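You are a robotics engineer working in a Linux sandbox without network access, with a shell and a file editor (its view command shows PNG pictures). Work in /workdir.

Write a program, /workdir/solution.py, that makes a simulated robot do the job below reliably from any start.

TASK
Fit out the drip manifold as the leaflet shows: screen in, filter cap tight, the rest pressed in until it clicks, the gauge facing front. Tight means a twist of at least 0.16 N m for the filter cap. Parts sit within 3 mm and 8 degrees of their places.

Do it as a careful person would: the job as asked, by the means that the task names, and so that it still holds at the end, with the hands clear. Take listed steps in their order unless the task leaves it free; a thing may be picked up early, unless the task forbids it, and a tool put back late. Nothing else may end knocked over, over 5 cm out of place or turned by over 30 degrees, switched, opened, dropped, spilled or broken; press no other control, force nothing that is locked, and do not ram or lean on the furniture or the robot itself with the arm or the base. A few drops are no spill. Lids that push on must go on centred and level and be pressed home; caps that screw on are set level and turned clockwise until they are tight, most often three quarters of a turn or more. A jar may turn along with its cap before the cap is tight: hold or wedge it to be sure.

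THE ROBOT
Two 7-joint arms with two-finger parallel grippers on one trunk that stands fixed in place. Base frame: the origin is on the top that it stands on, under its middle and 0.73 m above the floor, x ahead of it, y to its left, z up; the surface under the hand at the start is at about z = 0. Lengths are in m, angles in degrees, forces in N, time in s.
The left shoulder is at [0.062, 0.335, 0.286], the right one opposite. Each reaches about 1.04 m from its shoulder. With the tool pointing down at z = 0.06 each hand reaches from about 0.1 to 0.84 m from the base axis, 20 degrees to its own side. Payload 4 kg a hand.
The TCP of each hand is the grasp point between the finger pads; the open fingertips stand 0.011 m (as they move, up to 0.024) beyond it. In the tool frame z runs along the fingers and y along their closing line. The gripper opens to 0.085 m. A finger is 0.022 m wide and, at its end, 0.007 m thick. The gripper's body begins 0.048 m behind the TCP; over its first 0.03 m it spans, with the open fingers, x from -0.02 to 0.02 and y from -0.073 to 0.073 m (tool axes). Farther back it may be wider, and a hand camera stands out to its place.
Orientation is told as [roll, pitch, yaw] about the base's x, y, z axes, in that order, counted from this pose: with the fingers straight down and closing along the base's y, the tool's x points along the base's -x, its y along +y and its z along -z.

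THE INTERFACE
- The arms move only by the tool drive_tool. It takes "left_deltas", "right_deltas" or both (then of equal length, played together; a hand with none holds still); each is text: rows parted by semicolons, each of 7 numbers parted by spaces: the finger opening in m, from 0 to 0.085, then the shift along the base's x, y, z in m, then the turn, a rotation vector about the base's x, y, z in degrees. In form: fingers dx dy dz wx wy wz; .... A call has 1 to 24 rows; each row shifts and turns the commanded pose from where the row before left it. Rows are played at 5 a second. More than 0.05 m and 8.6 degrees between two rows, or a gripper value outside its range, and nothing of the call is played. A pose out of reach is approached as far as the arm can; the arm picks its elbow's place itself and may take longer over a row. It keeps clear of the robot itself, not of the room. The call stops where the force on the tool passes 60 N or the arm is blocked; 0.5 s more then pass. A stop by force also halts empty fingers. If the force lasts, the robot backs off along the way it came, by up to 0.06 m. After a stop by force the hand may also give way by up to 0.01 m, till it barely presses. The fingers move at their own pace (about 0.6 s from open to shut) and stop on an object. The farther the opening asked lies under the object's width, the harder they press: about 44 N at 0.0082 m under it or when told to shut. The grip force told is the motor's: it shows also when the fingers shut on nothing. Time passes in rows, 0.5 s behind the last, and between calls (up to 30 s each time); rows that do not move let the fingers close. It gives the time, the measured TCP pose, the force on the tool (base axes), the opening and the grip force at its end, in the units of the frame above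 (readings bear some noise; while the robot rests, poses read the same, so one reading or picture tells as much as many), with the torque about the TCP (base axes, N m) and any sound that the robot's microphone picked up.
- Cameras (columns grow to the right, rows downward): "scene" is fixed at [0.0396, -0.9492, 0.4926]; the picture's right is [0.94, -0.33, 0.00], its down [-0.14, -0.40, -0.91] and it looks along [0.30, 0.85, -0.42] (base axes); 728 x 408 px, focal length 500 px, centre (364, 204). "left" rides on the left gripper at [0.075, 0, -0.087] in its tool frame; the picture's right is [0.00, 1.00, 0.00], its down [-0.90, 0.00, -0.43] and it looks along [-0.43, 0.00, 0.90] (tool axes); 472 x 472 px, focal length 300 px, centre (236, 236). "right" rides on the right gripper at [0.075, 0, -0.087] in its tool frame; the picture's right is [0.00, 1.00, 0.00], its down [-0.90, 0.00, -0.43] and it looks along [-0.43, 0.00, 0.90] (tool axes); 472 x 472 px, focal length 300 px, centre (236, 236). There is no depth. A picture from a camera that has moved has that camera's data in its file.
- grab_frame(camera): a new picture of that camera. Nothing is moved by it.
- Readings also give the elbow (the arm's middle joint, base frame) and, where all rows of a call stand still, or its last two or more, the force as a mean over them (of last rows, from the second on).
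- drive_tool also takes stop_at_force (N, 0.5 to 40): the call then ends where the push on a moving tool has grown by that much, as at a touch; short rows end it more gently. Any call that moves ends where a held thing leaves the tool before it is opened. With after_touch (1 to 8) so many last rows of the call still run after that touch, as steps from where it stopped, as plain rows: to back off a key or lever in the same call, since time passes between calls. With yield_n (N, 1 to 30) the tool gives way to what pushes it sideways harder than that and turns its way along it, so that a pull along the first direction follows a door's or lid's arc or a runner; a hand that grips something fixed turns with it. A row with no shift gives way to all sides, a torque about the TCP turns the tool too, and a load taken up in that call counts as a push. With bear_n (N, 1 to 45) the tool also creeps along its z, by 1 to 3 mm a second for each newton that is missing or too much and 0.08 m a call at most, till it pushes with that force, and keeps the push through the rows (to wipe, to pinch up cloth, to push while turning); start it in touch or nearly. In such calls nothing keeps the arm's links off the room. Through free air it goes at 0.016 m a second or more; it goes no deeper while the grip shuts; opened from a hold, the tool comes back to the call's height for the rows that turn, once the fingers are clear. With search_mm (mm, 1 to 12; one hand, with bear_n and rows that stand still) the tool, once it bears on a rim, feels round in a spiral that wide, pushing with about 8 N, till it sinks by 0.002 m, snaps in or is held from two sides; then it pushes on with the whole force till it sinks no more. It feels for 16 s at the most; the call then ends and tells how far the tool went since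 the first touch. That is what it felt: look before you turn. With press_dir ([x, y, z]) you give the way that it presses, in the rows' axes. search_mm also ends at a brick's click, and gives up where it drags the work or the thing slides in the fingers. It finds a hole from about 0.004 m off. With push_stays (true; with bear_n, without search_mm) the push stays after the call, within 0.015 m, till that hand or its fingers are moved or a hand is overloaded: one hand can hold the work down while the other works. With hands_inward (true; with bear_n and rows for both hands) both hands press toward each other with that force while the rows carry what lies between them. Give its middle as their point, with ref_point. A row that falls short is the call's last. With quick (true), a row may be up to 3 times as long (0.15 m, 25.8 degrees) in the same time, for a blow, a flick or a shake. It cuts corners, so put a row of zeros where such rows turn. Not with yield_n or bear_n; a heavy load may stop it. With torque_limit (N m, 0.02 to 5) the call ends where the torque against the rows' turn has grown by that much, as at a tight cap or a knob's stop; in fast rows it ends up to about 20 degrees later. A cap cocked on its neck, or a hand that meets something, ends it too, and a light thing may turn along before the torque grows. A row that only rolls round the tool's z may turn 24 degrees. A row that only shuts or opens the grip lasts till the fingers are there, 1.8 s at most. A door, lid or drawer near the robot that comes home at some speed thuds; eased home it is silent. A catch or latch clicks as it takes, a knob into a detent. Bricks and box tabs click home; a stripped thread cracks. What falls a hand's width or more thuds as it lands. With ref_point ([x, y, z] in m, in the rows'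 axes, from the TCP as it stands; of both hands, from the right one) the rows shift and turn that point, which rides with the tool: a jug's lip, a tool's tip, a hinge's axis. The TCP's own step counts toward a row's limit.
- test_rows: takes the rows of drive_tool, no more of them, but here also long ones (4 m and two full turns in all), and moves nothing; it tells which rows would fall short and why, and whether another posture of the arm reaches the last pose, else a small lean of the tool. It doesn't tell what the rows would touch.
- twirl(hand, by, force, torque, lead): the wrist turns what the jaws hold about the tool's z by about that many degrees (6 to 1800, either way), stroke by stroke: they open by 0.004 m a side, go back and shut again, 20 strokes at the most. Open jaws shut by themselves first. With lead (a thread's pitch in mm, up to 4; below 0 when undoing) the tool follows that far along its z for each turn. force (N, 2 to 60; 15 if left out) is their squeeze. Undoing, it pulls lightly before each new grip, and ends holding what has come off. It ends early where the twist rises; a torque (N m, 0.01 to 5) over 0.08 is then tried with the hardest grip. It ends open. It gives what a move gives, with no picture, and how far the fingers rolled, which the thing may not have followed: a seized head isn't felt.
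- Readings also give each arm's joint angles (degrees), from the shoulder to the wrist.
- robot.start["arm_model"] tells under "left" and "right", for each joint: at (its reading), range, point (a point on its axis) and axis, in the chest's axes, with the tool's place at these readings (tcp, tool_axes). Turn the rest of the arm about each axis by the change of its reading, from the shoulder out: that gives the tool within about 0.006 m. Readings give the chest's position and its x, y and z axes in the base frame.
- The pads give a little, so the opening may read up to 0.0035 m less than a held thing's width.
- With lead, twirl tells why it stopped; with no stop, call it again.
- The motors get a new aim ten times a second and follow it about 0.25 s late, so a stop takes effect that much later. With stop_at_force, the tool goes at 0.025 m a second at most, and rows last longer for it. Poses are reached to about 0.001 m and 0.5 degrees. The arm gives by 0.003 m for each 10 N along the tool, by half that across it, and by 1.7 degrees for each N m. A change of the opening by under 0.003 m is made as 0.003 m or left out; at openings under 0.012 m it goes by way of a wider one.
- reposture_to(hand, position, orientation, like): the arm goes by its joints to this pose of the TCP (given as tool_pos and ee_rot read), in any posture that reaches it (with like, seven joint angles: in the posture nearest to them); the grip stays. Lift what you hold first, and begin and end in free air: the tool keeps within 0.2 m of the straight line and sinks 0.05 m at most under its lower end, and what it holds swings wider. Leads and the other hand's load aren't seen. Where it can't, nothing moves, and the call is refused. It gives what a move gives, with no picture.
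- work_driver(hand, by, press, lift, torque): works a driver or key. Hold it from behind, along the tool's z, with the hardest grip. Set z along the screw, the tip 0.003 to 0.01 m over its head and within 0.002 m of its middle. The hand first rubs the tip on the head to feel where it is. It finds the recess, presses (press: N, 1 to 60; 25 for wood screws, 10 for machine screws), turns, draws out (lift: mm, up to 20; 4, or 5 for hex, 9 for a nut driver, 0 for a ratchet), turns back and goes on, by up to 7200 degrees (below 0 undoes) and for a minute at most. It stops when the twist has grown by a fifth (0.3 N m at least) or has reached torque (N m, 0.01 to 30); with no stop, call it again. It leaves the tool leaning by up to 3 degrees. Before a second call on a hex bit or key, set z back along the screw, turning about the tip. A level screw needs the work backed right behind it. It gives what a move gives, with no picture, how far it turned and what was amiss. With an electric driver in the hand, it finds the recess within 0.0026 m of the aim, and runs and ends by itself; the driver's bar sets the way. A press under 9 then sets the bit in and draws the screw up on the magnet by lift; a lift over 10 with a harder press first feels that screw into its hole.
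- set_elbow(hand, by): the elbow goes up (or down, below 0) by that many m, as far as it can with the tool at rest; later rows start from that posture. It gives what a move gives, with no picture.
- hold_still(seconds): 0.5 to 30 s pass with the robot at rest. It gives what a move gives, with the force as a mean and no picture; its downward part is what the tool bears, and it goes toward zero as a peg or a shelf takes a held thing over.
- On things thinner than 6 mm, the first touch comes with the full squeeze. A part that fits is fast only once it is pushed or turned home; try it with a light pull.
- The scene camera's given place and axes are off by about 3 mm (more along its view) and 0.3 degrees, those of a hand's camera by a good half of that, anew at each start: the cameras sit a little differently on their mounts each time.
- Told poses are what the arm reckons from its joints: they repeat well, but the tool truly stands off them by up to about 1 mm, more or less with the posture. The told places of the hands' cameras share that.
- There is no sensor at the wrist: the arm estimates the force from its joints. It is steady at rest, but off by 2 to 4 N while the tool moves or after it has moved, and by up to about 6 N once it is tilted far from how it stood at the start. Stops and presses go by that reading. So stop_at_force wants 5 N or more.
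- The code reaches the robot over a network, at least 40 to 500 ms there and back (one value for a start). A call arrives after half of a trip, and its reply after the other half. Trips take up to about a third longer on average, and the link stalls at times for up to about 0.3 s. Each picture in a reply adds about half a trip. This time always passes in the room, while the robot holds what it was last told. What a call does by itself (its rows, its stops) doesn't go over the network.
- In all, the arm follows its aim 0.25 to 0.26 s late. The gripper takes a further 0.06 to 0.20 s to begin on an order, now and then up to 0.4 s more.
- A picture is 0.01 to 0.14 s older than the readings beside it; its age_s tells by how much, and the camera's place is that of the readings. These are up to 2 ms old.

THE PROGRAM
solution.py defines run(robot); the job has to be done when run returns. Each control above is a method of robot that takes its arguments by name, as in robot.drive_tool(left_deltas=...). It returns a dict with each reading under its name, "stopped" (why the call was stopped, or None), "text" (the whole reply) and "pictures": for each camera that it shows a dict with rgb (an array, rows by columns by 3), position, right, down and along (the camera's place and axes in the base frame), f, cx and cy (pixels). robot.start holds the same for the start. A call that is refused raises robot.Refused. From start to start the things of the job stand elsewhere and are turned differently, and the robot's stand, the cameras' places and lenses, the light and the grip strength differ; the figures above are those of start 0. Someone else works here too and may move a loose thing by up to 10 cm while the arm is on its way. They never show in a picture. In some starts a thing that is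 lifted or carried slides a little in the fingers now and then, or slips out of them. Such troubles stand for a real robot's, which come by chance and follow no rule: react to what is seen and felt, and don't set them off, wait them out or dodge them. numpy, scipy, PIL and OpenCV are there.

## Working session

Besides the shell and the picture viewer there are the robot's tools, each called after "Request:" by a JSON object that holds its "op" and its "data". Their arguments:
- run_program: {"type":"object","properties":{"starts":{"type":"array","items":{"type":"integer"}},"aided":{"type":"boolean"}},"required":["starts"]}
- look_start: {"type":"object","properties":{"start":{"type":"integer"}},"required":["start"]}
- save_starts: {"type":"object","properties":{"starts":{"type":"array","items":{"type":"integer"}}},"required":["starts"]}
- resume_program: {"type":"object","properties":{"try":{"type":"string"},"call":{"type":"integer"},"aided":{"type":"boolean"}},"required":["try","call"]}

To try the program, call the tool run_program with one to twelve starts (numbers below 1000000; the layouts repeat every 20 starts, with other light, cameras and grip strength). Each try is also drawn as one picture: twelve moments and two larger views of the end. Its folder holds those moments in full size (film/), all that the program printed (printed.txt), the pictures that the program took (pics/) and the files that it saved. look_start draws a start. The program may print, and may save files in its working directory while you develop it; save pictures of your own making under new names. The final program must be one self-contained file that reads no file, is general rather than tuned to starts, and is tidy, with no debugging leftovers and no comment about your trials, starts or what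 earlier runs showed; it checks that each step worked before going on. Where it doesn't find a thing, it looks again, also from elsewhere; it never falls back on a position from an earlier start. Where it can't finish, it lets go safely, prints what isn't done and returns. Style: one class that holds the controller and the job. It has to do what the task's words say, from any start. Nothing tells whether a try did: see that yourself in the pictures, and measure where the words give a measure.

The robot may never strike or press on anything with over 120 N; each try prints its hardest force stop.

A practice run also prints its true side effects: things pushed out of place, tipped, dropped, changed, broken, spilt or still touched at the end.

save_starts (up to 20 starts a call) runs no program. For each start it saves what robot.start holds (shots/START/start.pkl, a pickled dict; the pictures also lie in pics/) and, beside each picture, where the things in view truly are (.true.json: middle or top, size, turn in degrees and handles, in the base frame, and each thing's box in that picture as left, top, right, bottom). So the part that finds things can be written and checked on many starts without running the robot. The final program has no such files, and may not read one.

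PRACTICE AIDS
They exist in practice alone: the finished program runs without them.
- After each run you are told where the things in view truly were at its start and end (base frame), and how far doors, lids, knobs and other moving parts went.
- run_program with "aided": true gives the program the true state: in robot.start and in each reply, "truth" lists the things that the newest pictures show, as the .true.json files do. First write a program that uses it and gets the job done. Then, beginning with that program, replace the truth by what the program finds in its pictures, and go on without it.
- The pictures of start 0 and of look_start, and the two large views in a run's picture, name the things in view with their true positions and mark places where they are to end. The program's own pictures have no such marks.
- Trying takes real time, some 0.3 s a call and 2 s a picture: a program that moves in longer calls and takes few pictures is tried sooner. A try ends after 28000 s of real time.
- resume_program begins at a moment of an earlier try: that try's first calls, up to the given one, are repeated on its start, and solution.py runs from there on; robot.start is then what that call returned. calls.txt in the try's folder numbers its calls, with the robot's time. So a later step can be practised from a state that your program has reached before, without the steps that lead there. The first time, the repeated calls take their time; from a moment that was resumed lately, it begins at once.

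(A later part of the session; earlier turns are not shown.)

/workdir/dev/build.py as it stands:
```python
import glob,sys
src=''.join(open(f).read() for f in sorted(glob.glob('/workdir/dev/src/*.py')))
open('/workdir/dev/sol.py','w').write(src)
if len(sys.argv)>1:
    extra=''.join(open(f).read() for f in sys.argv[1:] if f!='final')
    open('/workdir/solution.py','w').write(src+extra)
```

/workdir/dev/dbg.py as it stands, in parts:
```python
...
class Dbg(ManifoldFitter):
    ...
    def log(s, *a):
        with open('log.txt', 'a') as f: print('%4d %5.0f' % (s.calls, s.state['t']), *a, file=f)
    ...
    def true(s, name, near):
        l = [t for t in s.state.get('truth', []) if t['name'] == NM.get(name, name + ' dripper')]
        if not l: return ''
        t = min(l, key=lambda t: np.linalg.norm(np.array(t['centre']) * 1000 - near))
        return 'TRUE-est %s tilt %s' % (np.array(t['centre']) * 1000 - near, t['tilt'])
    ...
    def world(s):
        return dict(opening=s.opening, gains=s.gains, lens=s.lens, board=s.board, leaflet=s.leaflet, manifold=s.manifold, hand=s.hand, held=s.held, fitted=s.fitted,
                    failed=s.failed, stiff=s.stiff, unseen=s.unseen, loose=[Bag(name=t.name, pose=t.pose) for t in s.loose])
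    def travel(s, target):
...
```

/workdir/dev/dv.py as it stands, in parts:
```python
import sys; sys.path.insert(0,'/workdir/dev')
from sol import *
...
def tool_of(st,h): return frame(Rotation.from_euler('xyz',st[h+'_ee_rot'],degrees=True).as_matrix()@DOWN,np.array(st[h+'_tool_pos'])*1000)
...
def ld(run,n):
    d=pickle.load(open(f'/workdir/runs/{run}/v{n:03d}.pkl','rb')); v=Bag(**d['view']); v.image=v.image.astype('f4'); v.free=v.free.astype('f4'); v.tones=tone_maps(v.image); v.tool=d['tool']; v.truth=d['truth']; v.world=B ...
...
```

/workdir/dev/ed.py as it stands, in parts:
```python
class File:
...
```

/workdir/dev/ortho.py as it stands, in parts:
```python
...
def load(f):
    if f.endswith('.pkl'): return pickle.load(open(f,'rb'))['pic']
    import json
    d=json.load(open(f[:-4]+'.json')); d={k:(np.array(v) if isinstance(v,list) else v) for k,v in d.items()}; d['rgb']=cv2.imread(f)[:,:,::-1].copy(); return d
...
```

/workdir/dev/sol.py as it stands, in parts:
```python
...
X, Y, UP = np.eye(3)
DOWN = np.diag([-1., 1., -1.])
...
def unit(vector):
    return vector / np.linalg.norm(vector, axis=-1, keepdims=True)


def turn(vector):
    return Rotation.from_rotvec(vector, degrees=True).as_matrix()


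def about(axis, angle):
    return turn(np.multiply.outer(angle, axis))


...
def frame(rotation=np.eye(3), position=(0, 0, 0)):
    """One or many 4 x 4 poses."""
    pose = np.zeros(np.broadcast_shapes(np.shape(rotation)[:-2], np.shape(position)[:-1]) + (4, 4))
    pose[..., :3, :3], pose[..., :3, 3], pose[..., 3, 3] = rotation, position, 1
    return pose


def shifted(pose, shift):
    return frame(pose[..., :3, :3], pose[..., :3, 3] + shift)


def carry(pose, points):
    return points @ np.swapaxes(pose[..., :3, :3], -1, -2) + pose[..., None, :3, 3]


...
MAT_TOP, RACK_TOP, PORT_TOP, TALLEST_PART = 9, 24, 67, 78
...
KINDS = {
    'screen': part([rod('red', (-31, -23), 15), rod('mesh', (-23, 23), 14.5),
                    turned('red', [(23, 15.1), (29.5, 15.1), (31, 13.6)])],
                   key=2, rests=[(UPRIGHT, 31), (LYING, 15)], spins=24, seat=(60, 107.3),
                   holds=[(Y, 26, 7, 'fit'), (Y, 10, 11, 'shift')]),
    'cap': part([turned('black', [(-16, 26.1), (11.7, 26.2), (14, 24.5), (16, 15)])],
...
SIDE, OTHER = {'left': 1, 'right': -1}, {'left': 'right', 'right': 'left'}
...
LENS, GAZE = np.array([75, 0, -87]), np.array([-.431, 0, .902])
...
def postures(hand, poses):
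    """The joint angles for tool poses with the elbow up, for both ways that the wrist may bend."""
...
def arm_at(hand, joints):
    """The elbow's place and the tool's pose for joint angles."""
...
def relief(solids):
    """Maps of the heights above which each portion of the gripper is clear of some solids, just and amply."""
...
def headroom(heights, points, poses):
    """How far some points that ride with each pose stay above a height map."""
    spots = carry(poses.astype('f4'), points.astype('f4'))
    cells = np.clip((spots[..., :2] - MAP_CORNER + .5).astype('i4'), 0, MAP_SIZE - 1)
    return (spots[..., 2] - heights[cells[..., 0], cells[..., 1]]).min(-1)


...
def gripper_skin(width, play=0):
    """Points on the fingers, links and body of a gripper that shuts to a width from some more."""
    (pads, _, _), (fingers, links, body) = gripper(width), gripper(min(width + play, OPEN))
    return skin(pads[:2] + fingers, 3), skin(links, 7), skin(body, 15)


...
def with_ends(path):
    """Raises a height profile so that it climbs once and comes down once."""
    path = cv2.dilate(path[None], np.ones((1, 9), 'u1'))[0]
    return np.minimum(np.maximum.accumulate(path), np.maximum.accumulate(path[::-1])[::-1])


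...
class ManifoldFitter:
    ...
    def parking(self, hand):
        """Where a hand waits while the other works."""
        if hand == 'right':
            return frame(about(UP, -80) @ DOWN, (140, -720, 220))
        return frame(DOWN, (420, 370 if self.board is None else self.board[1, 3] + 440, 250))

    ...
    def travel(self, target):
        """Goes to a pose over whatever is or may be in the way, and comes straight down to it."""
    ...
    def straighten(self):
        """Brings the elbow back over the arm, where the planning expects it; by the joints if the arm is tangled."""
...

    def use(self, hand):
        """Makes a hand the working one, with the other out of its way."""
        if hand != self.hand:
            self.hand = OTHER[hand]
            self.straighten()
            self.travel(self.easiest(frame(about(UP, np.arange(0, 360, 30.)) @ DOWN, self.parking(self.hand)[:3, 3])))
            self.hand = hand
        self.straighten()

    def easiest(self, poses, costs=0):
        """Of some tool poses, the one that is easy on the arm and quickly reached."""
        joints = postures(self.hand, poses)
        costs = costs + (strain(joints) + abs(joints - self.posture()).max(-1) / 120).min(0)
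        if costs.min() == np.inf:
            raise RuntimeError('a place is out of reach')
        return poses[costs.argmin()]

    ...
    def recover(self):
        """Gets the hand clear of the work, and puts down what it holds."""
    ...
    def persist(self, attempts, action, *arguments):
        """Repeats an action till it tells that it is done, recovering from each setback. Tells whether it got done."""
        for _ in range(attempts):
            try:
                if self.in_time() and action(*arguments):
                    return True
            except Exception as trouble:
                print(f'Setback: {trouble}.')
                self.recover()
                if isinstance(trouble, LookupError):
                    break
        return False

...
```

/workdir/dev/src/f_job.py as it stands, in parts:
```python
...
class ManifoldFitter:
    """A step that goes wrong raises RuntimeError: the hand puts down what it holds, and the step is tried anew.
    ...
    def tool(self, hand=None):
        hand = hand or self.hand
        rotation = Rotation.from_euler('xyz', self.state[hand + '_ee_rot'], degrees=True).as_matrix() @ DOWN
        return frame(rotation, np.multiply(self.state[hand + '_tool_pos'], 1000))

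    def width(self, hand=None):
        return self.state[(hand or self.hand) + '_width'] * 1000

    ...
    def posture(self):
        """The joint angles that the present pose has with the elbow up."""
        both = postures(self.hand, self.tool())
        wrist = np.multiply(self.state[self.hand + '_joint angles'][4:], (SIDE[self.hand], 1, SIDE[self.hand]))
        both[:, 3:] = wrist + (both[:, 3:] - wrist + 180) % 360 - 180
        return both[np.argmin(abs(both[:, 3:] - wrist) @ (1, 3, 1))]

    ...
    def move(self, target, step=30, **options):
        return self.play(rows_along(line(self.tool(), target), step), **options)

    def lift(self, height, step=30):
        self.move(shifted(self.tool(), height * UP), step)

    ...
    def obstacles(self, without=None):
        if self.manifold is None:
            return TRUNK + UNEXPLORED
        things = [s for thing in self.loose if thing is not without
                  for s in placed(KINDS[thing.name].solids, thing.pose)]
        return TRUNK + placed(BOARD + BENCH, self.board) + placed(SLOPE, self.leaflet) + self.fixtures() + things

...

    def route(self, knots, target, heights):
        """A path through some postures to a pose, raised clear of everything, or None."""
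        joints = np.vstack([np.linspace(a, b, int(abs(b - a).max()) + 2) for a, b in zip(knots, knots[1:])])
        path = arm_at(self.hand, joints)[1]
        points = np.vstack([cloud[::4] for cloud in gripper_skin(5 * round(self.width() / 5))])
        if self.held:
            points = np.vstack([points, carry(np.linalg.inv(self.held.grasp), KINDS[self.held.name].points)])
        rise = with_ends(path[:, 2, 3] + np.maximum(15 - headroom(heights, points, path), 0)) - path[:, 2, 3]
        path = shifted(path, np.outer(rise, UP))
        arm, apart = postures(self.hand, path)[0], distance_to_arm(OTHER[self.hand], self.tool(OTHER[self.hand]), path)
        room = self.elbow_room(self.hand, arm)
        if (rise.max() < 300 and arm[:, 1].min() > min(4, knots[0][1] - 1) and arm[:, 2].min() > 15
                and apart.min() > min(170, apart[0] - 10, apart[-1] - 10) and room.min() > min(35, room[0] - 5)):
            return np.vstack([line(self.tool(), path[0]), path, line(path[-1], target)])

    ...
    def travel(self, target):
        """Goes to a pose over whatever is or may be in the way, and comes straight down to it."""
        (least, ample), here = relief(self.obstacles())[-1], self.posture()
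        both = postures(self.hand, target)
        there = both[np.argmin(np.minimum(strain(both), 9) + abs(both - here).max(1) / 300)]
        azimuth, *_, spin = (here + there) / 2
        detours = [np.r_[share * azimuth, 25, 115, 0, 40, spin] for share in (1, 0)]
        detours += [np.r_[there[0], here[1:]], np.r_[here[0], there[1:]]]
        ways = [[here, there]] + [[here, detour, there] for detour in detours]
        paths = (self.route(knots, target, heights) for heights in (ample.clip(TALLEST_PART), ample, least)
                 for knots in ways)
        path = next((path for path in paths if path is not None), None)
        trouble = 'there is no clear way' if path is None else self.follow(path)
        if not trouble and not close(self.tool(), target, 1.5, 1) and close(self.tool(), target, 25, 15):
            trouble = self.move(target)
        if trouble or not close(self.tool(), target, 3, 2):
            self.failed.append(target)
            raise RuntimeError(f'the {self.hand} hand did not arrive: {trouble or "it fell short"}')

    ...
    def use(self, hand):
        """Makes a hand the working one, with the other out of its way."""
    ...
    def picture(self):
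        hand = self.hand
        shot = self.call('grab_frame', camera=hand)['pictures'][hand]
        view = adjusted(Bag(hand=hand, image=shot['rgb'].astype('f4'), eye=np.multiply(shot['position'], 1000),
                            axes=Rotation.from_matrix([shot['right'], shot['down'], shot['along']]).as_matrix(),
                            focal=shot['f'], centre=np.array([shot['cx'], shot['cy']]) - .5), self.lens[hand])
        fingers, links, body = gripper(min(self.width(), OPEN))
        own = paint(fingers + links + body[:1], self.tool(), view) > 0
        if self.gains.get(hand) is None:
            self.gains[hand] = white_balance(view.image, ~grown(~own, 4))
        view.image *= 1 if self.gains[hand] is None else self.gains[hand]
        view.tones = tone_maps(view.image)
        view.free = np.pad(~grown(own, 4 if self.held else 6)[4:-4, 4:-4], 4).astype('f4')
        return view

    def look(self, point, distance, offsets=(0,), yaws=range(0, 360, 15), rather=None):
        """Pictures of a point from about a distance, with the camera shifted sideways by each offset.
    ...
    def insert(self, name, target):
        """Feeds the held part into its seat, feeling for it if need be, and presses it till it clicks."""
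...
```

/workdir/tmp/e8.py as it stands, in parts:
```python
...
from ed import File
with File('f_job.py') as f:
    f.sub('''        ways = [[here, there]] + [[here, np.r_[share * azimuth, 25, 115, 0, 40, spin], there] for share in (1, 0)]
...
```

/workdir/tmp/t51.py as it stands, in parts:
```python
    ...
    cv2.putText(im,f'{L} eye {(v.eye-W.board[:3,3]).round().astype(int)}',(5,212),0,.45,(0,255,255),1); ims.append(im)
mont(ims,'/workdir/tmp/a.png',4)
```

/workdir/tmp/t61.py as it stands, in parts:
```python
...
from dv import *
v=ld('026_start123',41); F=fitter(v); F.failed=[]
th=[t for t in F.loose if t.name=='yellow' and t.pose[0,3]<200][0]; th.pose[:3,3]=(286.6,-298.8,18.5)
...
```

```bash
cd /workdir; python3 - <<'E'
import pickle,numpy as np
L=[];R=[]
for s in range(200,240):
    d=pickle.load(open(f'/workdir/shots/{s}/start.pkl','rb'))
    print(s,np.round(d['left_tool_pos'],2),np.round(d['left_joint angles']).astype(int),np.round(d['right_tool_pos'],2),np.round(d['right_joint angles']).astype(int))
E
```

```text
200 [0.46 0.01 0.37] [ 36  28  -3  58   2  94 141] [ 0.45 -0.49  0.36] [  14   18   51   80  -14   88 -144]
201 [ 0.46 -0.02  0.37] [ 42  32   2  52  -1  97 139] [ 0.48 -0.48  0.34] [  14   24   53   79  -19   86 -142]
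202 [0.45 0.07 0.37] [ 24  24 -16  66   6  91 141] [ 0.47 -0.37  0.31] [  44   26   75   90  -25   83 -147]
203 [0.54 0.05 0.3 ] [ 21  37 -20  58  12  87 142] [ 0.52 -0.38  0.32] [  30   28   61   79  -25   86 -151]
204 [0.42 0.19 0.33] [ -3  13 -31  90   7  79 152] [ 0.42 -0.19  0.32] [-17  16 -49  91  12  78 146]
205 [ 0.54 -0.01  0.29] [ 28  42 -18  50  12  89 138] [ 0.41 -0.56  0.35] [ -14   16   28   82   -7   84 -139]
206 [0.46 0.28 0.31] [-37  26 -66  89  24  81 149] [ 0.37 -0.06  0.33] [ 33  15 -11  85   3  80 136]
207 [0.36 0.1  0.36] [ 24  10 -16  85   3  85 139] [ 0.46 -0.38  0.31] [  44   23   73   92  -22   82 -149]
208 [0.44 0.12 0.31] [  8  20 -29  83  10  79 143] [ 0.46 -0.29  0.31] [-41  32 -78  89  32  85 142]
209 [ 0.46 -0.02  0.37] [ 35  32 -13  51   7  97 135] [ 0.47 -0.38  0.29] [  38   24   65   93  -23   77 -150]
210 [0.43 0.33 0.35] [-54  34 -93  88  35  93 142] [ 0.37 -0.03  0.28] [ 39  19  -7  88   2  73 135]
211 [0.41 0.21 0.28] [-31  21 -66  99  20  73 140] [ 0.44 -0.14  0.32] [ -2  20 -40  84  13  80 141]
212 [0.43 0.15 0.34] [ -9  20 -48  83  15  84 141] [ 0.45 -0.3   0.27] [-45  41 -88  96  42  84 133]
213 [0.41 0.21 0.36] [-35  27 -84  87  26  90 132] [ 0.43 -0.16  0.29] [ -9  20 -46  92  15  74 141]
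214 [0.42 0.19 0.37] [ -4  13 -33  83   7  86 151] [ 0.41 -0.21  0.35] [-35  20 -74  90  20  84 140]
215 [0.42 0.19 0.37] [-25  20 -65  84  18  88 140] [ 0.42 -0.18  0.33] [-19  20 -58  87  17  82 140]
216 [0.45 0.1  0.29] [ 14  22 -24  84   9  76 142] [ 0.48 -0.26  0.32] [-34  34 -75  84  33  87 139]
217 [0.41 0.21 0.33] [-13  11 -38  93   7  78 154] [ 0.36 -0.09  0.35] [ 22  11 -19  86   4  83 138]
218 [0.45 0.08 0.36] [ 20  22 -20  70   7  89 142] [ 0.49 -0.43  0.33] [  29   27   68   83  -25   86 -142]
219 [0.37 0.08 0.37] [ 29  12 -13  82   3  87 138] [ 0.4  -0.22  0.37] [-40  26 -87  87  26  91 134]
220 [0.46 0.04 0.37] [ 24  26 -20  63   9  93 138] [ 0.41 -0.43  0.31] [  46   23   88   98  -24   82 -134]
221 [ 0.45 -0.08  0.27] [ 42  38  -9  59   6  84 130] [ 0.46 -0.55  0.33] [  -2   22   42   80  -15   84 -137]
222 [0.37 0.07 0.36] [ 27  13 -16  82   4  85 137] [ 0.45 -0.3   0.3 ] [-46  38 -88  92  38  87 136]
223 [0.44 0.13 0.29] [ -2  23 -43  87  16  76 137] [ 0.43 -0.33  0.32] [123 -42  78  96  41  94 134]
224 [0.43 0.17 0.36] [-19  21 -62  82  18  88 139] [ 0.48 -0.25  0.33] [-30  29 -67  81  27  87 144]
225 [0.46 0.02 0.37] [ 40  28   4  59  -2  94 143] [ 0.45 -0.43  0.36] [  36   23   77   85  -22   89 -141]
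226 [0.46 0.29 0.28] [-40  30 -71  93  29  78 144] [ 0.54 -0.09  0.26] [ 11  36 -31  69  18  80 140]
227 [0.45 0.11 0.3 ] [  1  24 -42  84  16  78 136] [ 0.44 -0.31  0.28] [-49  40 -91  96  40  86 135]
228 [0.44 0.12 0.33] [ 11  20 -27  80   9  82 143] [ 0.48 -0.25  0.28] [-32  33 -69  88  31  80 140]
229 [0.46 0.01 0.37] [ 37  28  -2  57   1  94 141] [ 0.43 -0.34  0.32] [120 -40  78  96  39  93 137]
230 [0.49 0.36 0.29] [  36   24   58   90  -20   78 -156] [ 0.38 -0.    0.26] [ 44  22  -3  87   1  71 133]
231 [0.47 0.27 0.31] [-36  34 -76  87  33  85 140] [ 0.48 -0.25  0.3 ] [-28  29 -62  86  25  80 145]
232 [0.37 0.07 0.35] [ 23  14 -22  83   5  84 135] [ 0.47 -0.27  0.27] [-37  34 -74  92  33  79 139]
233 [0.48 0.26 0.3 ] [-35  35 -76  87  34  84 138] [ 0.43 -0.17  0.32] [ -9  19 -45  88  13  79 143]
234 [0.43 0.17 0.31] [  2  15 -28  90   7  76 149] [ 0.43 -0.17  0.35] [-11  17 -46  84  12  84 145]
235 [0.43 0.16 0.37] [  8  14 -22  80   5  87 150] [ 0.43 -0.17  0.27] [-11  21 -47  95  16  71 141]
236 [0.43 0.16 0.27] [  0  18 -32  95  10  70 146] [ 0.43 -0.17  0.33] [-10  18 -45  87  12  80 144]
237 [0.45 0.31 0.31] [-35  18 -51  91  14  78 162] [ 0.37 -0.06  0.33] [ 32  15 -12  86   3  80 136]
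238 [0.54 0.04 0.29] [ 22  38 -19  58  12  86 142] [ 0.48 -0.46  0.31] [  21   26   61   84  -22   83 -140]
239 [0.44 0.14 0.31] [  4  19 -31  87  10  77 144] [ 0.44 -0.32  0.3 ] [-50  39 -91  94  39  88 137]
```

```bash
cd /workdir && cat > tmp/e1.py <<'E'
import sys; sys.path.insert(0,'/workdir/dev'); from ed import File
with File('f_job.py') as f:
    f.sub('''    def route(self, knots, target, heights):
''','''    def bulk(self):
        """Points on the hand and on what it holds, in the tool frame."""
        points = [cloud[::4] for cloud in gripper_skin(5 * round(self.width() / 5))]
        if self.held:
            points.append(carry(np.linalg.inv(self.held.grasp), KINDS[self.held.name].points))
        return np.vstack(points)

    def back_away(self, heights):
        """Moves the hand the shortest way out from beside something tall, if that is where it stands."""
        shifts = np.multiply.outer((0, 20, 50, 90, 140), about(UP, np.arange(0, 360, 45.)) @ X).reshape(-1, 3)
        shift = shifts[np.argmax(headroom(heights, self.bulk(), shifted(self.tool(), shifts)) > -250)]
        if shift.any():
            self.lift(max(160 - self.tool()[2, 3], 0))
            self.move(shifted(self.tool(), shift))

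    def route(self, knots, target, heights):
''')
    f.sub('''        points = np.vstack([cloud[::4] for cloud in gripper_skin(5 * round(self.width() / 5))])
        if self.held:
            points = np.vstack([points, carry(np.linalg.inv(self.held.grasp), KINDS[self.held.name].points)])
        rise = with_ends(path[:, 2, 3] + np.maximum(15 - headroom(heights, points, path), 0)) - path[:, 2, 3]
''','''        rise = with_ends(path[:, 2, 3] + np.maximum(15 - headroom(heights, self.bulk(), path), 0)) - path[:, 2, 3]
''')
    f.sub('''        (least, ample), here = relief(self.obstacles())[-1], self.posture()
        both = postures(self.hand, target)
''','''        least, ample = relief(self.obstacles())[-1]
        self.back_away(least)
        here, both = self.posture(), postures(self.hand, target)
''')
E
python3 tmp/e1.py; python3 dev/build.py; cat > tmp/t62.py <<'E'
# kinematic mock of the first moves
import sys; sys.path.insert(0,'/workdir/dev')
from dv import *
from multiprocessing import Pool
cv2.setNumThreads(1)
class Mock:
    class Refused(Exception): pass
    def __init__(s,st): s.start=st; s.st={k:v for k,v in st.items() if k!='pictures'}; s.F=None; s.log=[]; s.ymax=0
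    def put(s,h,T,q=None):
        s.st[h+'_tool_pos']=T[:3,3]/1000; s.st[h+'_ee_rot']=Rotation.from_matrix(T[:3,:3]@DOWN).as_euler('xyz',degrees=True)
        s.F.state.update(s.st); q=s.F.posture() if q is None else q
        s.st[h+'_joint angles']=[-q[0],q[1],0,q[2],SIDE[h]*q[3],q[4],SIDE[h]*q[5]]; s.st[h+'_elbow']=arm_at(h,q)[0]/1000
        s.ymax=max(s.ymax,carry(T,s.F.bulk())[:,1].max())
    def rep(s): return dict(s.st,stopped=None,text='')
    def drive_tool(s,**a):
        h=s.F.hand
        for row in a[h+'_deltas'].split(';'):
            r=np.array(row.split(),float); T=tool_of(s.st,h); s.put(h,frame(turn(r[4:])@T[:3,:3],T[:3,3]+r[1:4]*1000))
        s.log.append(h[0]); return s.rep()
    def set_elbow(s,hand,by): s.put(hand,tool_of(s.st,hand)); s.log.append('E'); return s.rep()
    def reposture_to(s,hand,position,orientation,like):
        T=frame(DOWN,np.array(position)*1000); s.put(hand,T,postures(hand,T)[0]); s.log.append('R'); return s.rep()
def job(a):
    n,dy=a
    st=pickle.load(open(f'/workdir/shots/{n}/start.pkl','rb'))
    if dy is not None:
        rng=np.random.default_rng(dy); st=dict(st)
        for h in SIDE: st[h+'_tool_pos']=np.array(st[h+'_tool_pos'])+rng.uniform(-1,1,3)*(.04,.08,.03)
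    M=Mock(st); F=M.F=ManifoldFitter(M); F.picture=lambda:None
    try:
        F.use('right')
        for x,y in ((350,-400),(350,-170),(350,50),(280,-280),(420,-60)): F.look(np.array([x,y,MAT_TOP]),365,yaws=(90,-90))
        return None
    except Exception as e: return a,np.round(st['left_tool_pos'],2),np.round(st['right_tool_pos'],2),''.join(M.log),str(e)
S=list(range(20))+list(range(200,240))
with Pool(2) as P:
    for r in P.map(job,[(n,None) for n in S]+[(n,n+k) for n in S for k in (0,1000)]+[(6,k) for k in range(10)]):
        if r: print(*r)
E
time python3 tmp/t62.py
```

```text
(1, 1001) [ 0.46 -0.15  0.35] [ 0.4  -0.62  0.35] E the left hand did not arrive: there is no clear way
real	1m32.624s
user	2m46.451s
sys	0m15.681s
```

```bash
cd /workdir && grep -h "travel failed" runs/02[246]_*/log.txt | sed -E 's/.*did not arrive: //; s/ to \[.*//' | cut -c1-60 | sort | uniq -c; grep -c "travel failed" runs/02[246]_*/log.txt | grep -v ":0"; grep -h "SETBACK" runs/02[46]_*/log.txt | sed -E 's/.*SETBACK //; s/the (blue|green|yellow|stopper)/the X/' | cut -c1-70 | sort | uniq -c | sort -rn
```

```text
      1   42    85   travel failed the green slipped out of the fing
      1   86   146   travel failed the cap slipped out of the finger
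      1  152   315   travel failed the handle slipped out of the fin
      1  170   454   travel failed the handle slipped out of the fin
      1  191   505   travel failed the yellow slipped out of the fin
      1  220   564   travel failed the yellow slipped out of the fin
      1  234   552   travel failed the green slipped out of the fing
      1  273   748   travel failed the stopper slipped out of the fi
      1  274   624   travel failed the stopper slipped out of the fi
      1  276   608   travel failed the stopper slipped out of the fi
      1  297   679   travel failed the stopper slipped out of the fi
      1  306   749   travel failed the stopper slipped out of the fi
      1  324   690   travel failed the blue slipped out of the finge
      1  340   743   travel failed the green slipped out of the fing
      1  371   871   travel failed the green slipped out of the fing
      1  417   889   travel failed the yellow slipped out of the fin
      1  447   934   travel failed the stopper slipped out of the fi
      1  486   989   travel failed the blue slipped out of the finge
      1  579  1254   travel failed the cap slipped out of the finger
      5 it fell short
      1 stopped in row 1 (left hand): the arm was blocked (upper arm
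      1 stopped in row 19 (left hand): the arm was blocked (upper ar
      1 stopped in row 8 (right hand): the arm was blocked (hand on 
     41 there is no clear way
runs/022_start1/log.txt:2
runs/022_start10/log.txt:3
runs/022_start13/log.txt:1
runs/022_start8/log.txt:1
runs/024_start10/log.txt:2
runs/024_start14/log.txt:36
runs/024_start17/log.txt:2
runs/024_start18/log.txt:2
runs/024_start36/log.txt:1
runs/024_start4/log.txt:6
runs/024_start8/log.txt:2
runs/026_start106/log.txt:1
runs/026_start107/log.txt:2
runs/026_start109/log.txt:1
runs/026_start110/log.txt:3
runs/026_start114/log.txt:2
runs/026_start120/log.txt:1
     21 NoneType: None
     17 RuntimeError: the X slipped out of the fingers
      7 RuntimeError: the cap did not settle on its neck
      6 RuntimeError: the cap has shifted in the fingers
      6 RuntimeError: the cap did not come tight at its seat
      5 RuntimeError: the left hand did not arrive: it fell short
      5 RuntimeError: the X was no longer where it had been seen
      5 LookupError: no loose yellow is seen
      4 LookupError: the X cannot be grasped where it is
      3 RuntimeError: the left hand did not arrive: there is no clear way
      3 RuntimeError: the cap was no longer where it had been seen
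      1 RuntimeError: the right hand did not arrive: stopped in row 8 (right h
      1 RuntimeError: the manifold is not where it was
      1 RuntimeError: the handle slipped out of the fingers
      1 RuntimeError: the gauge has shifted in the fingers
      1 RuntimeError: the gauge did not go in
      1 RuntimeError: the cap slipped out of the fingers
      1 LookupError: no loose stopper is seen
      1 LookupError: no loose cap is seen
```

Request:
{"op": "look_start", "data": {"start": 3}}

```text
t: 0.0
left_tool_pos: [0.457, 0.0504, 0.372]
left_ee_rot: [0.0, 0.0, 0.0]
left_wrist_force: [0.0, 0.0, 0.0]
left_moment: [0.0, 0.0, 0.0]
left_width: 0.0853
left_grip_force: 0.0
left_joint angles: [30.1, 24.4, -8.5, 63.6, 3.5, 92.2, 142.3]
left_elbow: [0.2128, 0.248, 0.6689]
right_tool_pos: [0.4929, -0.3446, 0.289]
right_ee_rot: [-0.2, 0.1, 0.0]
right_wrist_force: [0.0, 0.0, 0.0]
right_moment: [0.0, 0.0, 0.0]
right_width: 0.0853
right_grip_force: 0.1
right_joint angles: [41.9, 28.4, 68.5, 89.4, -26.4, 80.5, -151.3]
right_elbow: [0.2189, -0.1999, 0.653]
chest position: [-0.0001, 0.0001, 0.2858]
chest axes: [[1.0, -0.0002, 0.0], [0.0002, 1.0, 0.0], [0.0, 0.0, 1.0]]
pictures: runs/029_start3/pics/000_scene.png, runs/029_start3/pics/000_right.png, runs/029_start3/pics/000_left.png
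```

```bash
cd /workdir && cat > tmp/e1.py <<'E'
import sys; sys.path.insert(0,'/workdir/dev'); from ed import File
with File('f_job.py') as f:
    f.sub("""        if (rise.max() < 300 and arm[:, 1].min() > min(4, knots[0][1] - 1) and arm[:, 2].min() > 15
""","""        if (rise.max() < 300 and (arm[:, 1:3] > np.minimum((4, 15), knots[0][1:3] - 1)).all()
""")
E
python3 tmp/e1.py; python3 dev/build.py; ls; python3 -c "
import json;d=json.load(open('shots/3/pics/000_scene.true.json'))
L=d if isinstance(d,list) else d.get('things',d)
for t in L: print({k:v for k,v in t.items() if k not in('box',)})" | cut -c1-330 | head -8
```

```text
dev
pics
runs
shots
solution.py
start0
tmp
{'name': 'drip manifold', 'centre': [0.311, 0.011, 0.041], 'size': [0.4, 0.13, 0.068], 'yaw': 23.0, 'tilt': 1, 'foot_top_z': [0.005, 0.078]}
{'name': 'filter screen', 'centre': [0.407, 0.278, 0.04], 'size': [0.03, 0.03, 0.062], 'yaw': 149.0, 'tilt': 0, 'foot_top_z': [0.009, 0.071]}
{'name': 'filter cap', 'centre': [0.285, 0.28, 0.025], 'size': [0.052, 0.052, 0.032], 'yaw': -90.0, 'tilt': 0, 'foot_top_z': [0.009, 0.041]}
{'name': 'valve handle', 'centre': [0.206, 0.328, 0.017], 'size': [0.052, 0.015, 0.02], 'yaw': -47.0, 'tilt': 90, 'foot_top_z': [0.009, 0.024]}
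{'name': 'pressure gauge', 'centre': [0.395, 0.19, 0.045], 'size': [0.042, 0.018, 0.064], 'yaw': -90.0, 'tilt': 0, 'foot_top_z': [0.013, 0.077]}
{'name': 'blue dripper', 'centre': [0.397, -0.289, 0.019], 'size': [0.019, 0.019, 0.034], 'yaw': 34.0, 'tilt': 90, 'foot_top_z': [0.009, 0.028]}
{'name': 'green dripper', 'centre': [0.214, -0.217, 0.019], 'size': [0.019, 0.019, 0.034], 'yaw': -133.0, 'tilt': 90, 'foot_top_z': [0.009, 0.028]}
{'name': 'black stopper', 'centre': [0.382, -0.326, 0.017], 'size': [0.016, 0.016, 0.025], 'yaw': -174.0, 'tilt': 90, 'foot_top_z': [0.009, 0.025]}
```

View /workdir/runs/029_start3/pics/000_scene.png

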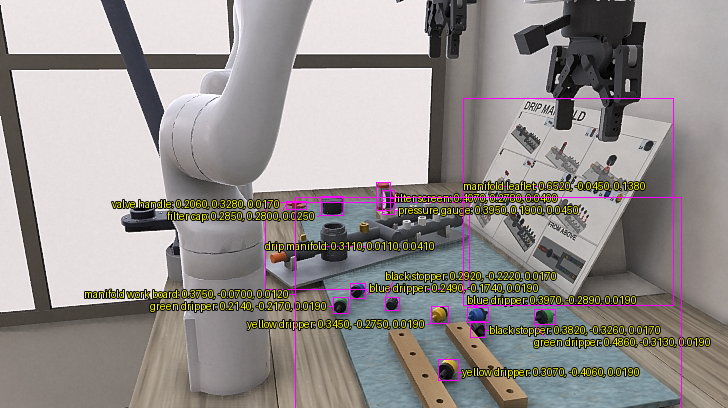

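View /workdir/runs/026_start107/film.png

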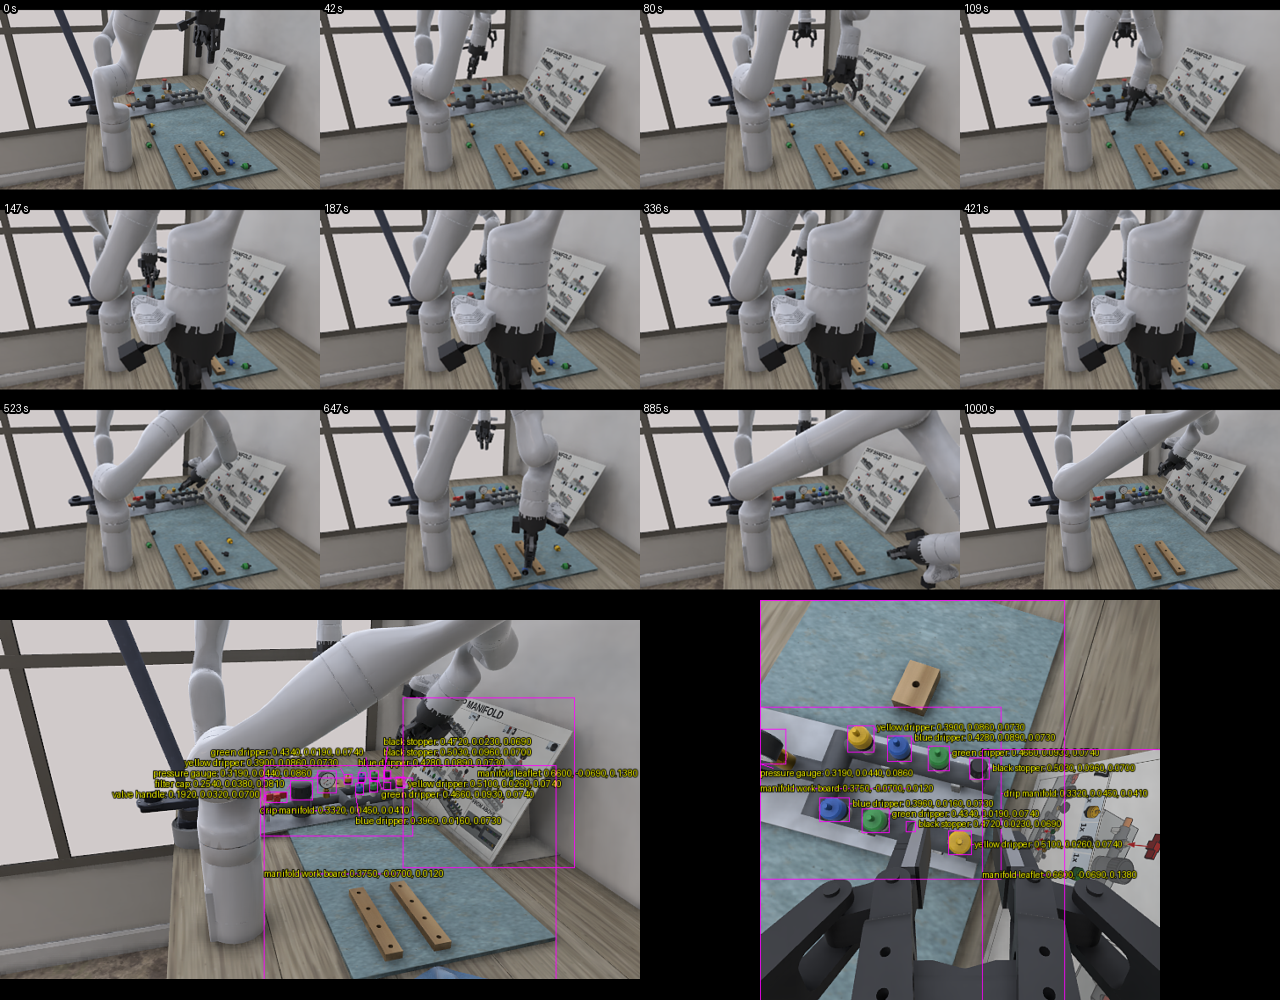

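```bash
cd /workdir && cat > tmp/e1.py <<'E'
import sys; sys.path.insert(0,'/workdir/dev'); from ed import File
with File('f_job.py') as f:
    f.sub('''    def use(self, hand):
''','''    def park(self):
        self.straighten()
        self.travel(self.easiest(frame(about(UP, np.arange(0, 360, 30.)) @ DOWN, self.parking(self.hand)[:3, 3])))

    def use(self, hand):
''')
    f.sub('''            self.straighten()
            self.travel(self.easiest(frame(about(UP, np.arange(0, 360, 30.)) @ DOWN, self.parking(self.hand)[:3, 3])))
            self.hand = hand
''','''            self.park()
            self.hand = hand
''')
    f.sub('''        self.recover()
        undone =''','''        self.recover()
        with suppress(RuntimeError, self.robot.Refused):
            self.park()
        undone =''')
E
python3 tmp/e1.py; python3 dev/build.py; awk 'length($0)>120' dev/sol.py; sed -i 's/failed=s.failed, stiff/failed=s.failed, fruitless=s.fruitless, stiff/' dev/dbg.py; cat > tmp/t63.py <<'E'
import sys; sys.path.insert(0,'/workdir/dev'); sys.path.insert(0,'/workdir/tmp')
from dv import *
src=open('/workdir/tmp/t62.py').read(); exec(src[src.index('class Mock'):src.index('def job')])
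st=pickle.load(open('/workdir/shots/3/start.pkl','rb')); M=Mock(st); F=M.F=ManifoldFitter(M)
v=ld('026_start123',99); w=vars(v.world); vars(F).update({k:w[k] for k in ('board','leaflet','manifold','loose','fitted','unseen')})
F.picture=lambda:Bag(eye=carry(F.tool(),LENS[None])[0])
F.use('right')
for p in [(83,-271,10),(83,-271,10),(83,-271,10),(300,-400,18),(450,300,18),(100,250,10),(600,-500,10),(30,0,10),(200,500,10)]:
    p=np.array(p,float); t0=time.process_time()
    try:
        V=F.look(p,215,(-55,55),rather='right'); e=(V[0].eye+V[1].eye)/2; print(p,F.hand,e.round(),unit(p-e)[2].round(2),'%.1fs'%(time.process_time()-t0))
        if p[0]==83: F.fruitless.append(e)
    except RuntimeError as e: print(p,e)
E
python3 tmp/t63.py
```

```text
[  83. -271.   10.] left [ 121. -233.  218.] -0.97 0.4s
[  83. -271.   10.] right [ 265. -166.  154.] -0.57 0.4s
[  83. -271.   10.] left [ 121. -233.  218.] -0.97 0.4s
[ 300. -400.   18.] right [ 336. -535.  181.] -0.76 0.4s
[450. 300.  18.] right [450. 246. 226.] -0.97 0.4s
[100. 250.  10.] right [146. 223. 218.] -0.97 0.3s
[ 600. -500.   10.] right [ 644. -475.  219.] -0.97 0.3s
[30.  0. 10.] right [240.   0. 154.] -0.57 0.3s
[200. 500.  10.] left [349. 351. 154.] -0.57 0.4s
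```

```bash
cd /workdir && python3 dev/build.py dev/dbg.py && python3 -c "import solution" && rm -rf tmp/src_ctx10 && cp -r dev/src tmp/src_ctx10
```

```text
(no output)
```

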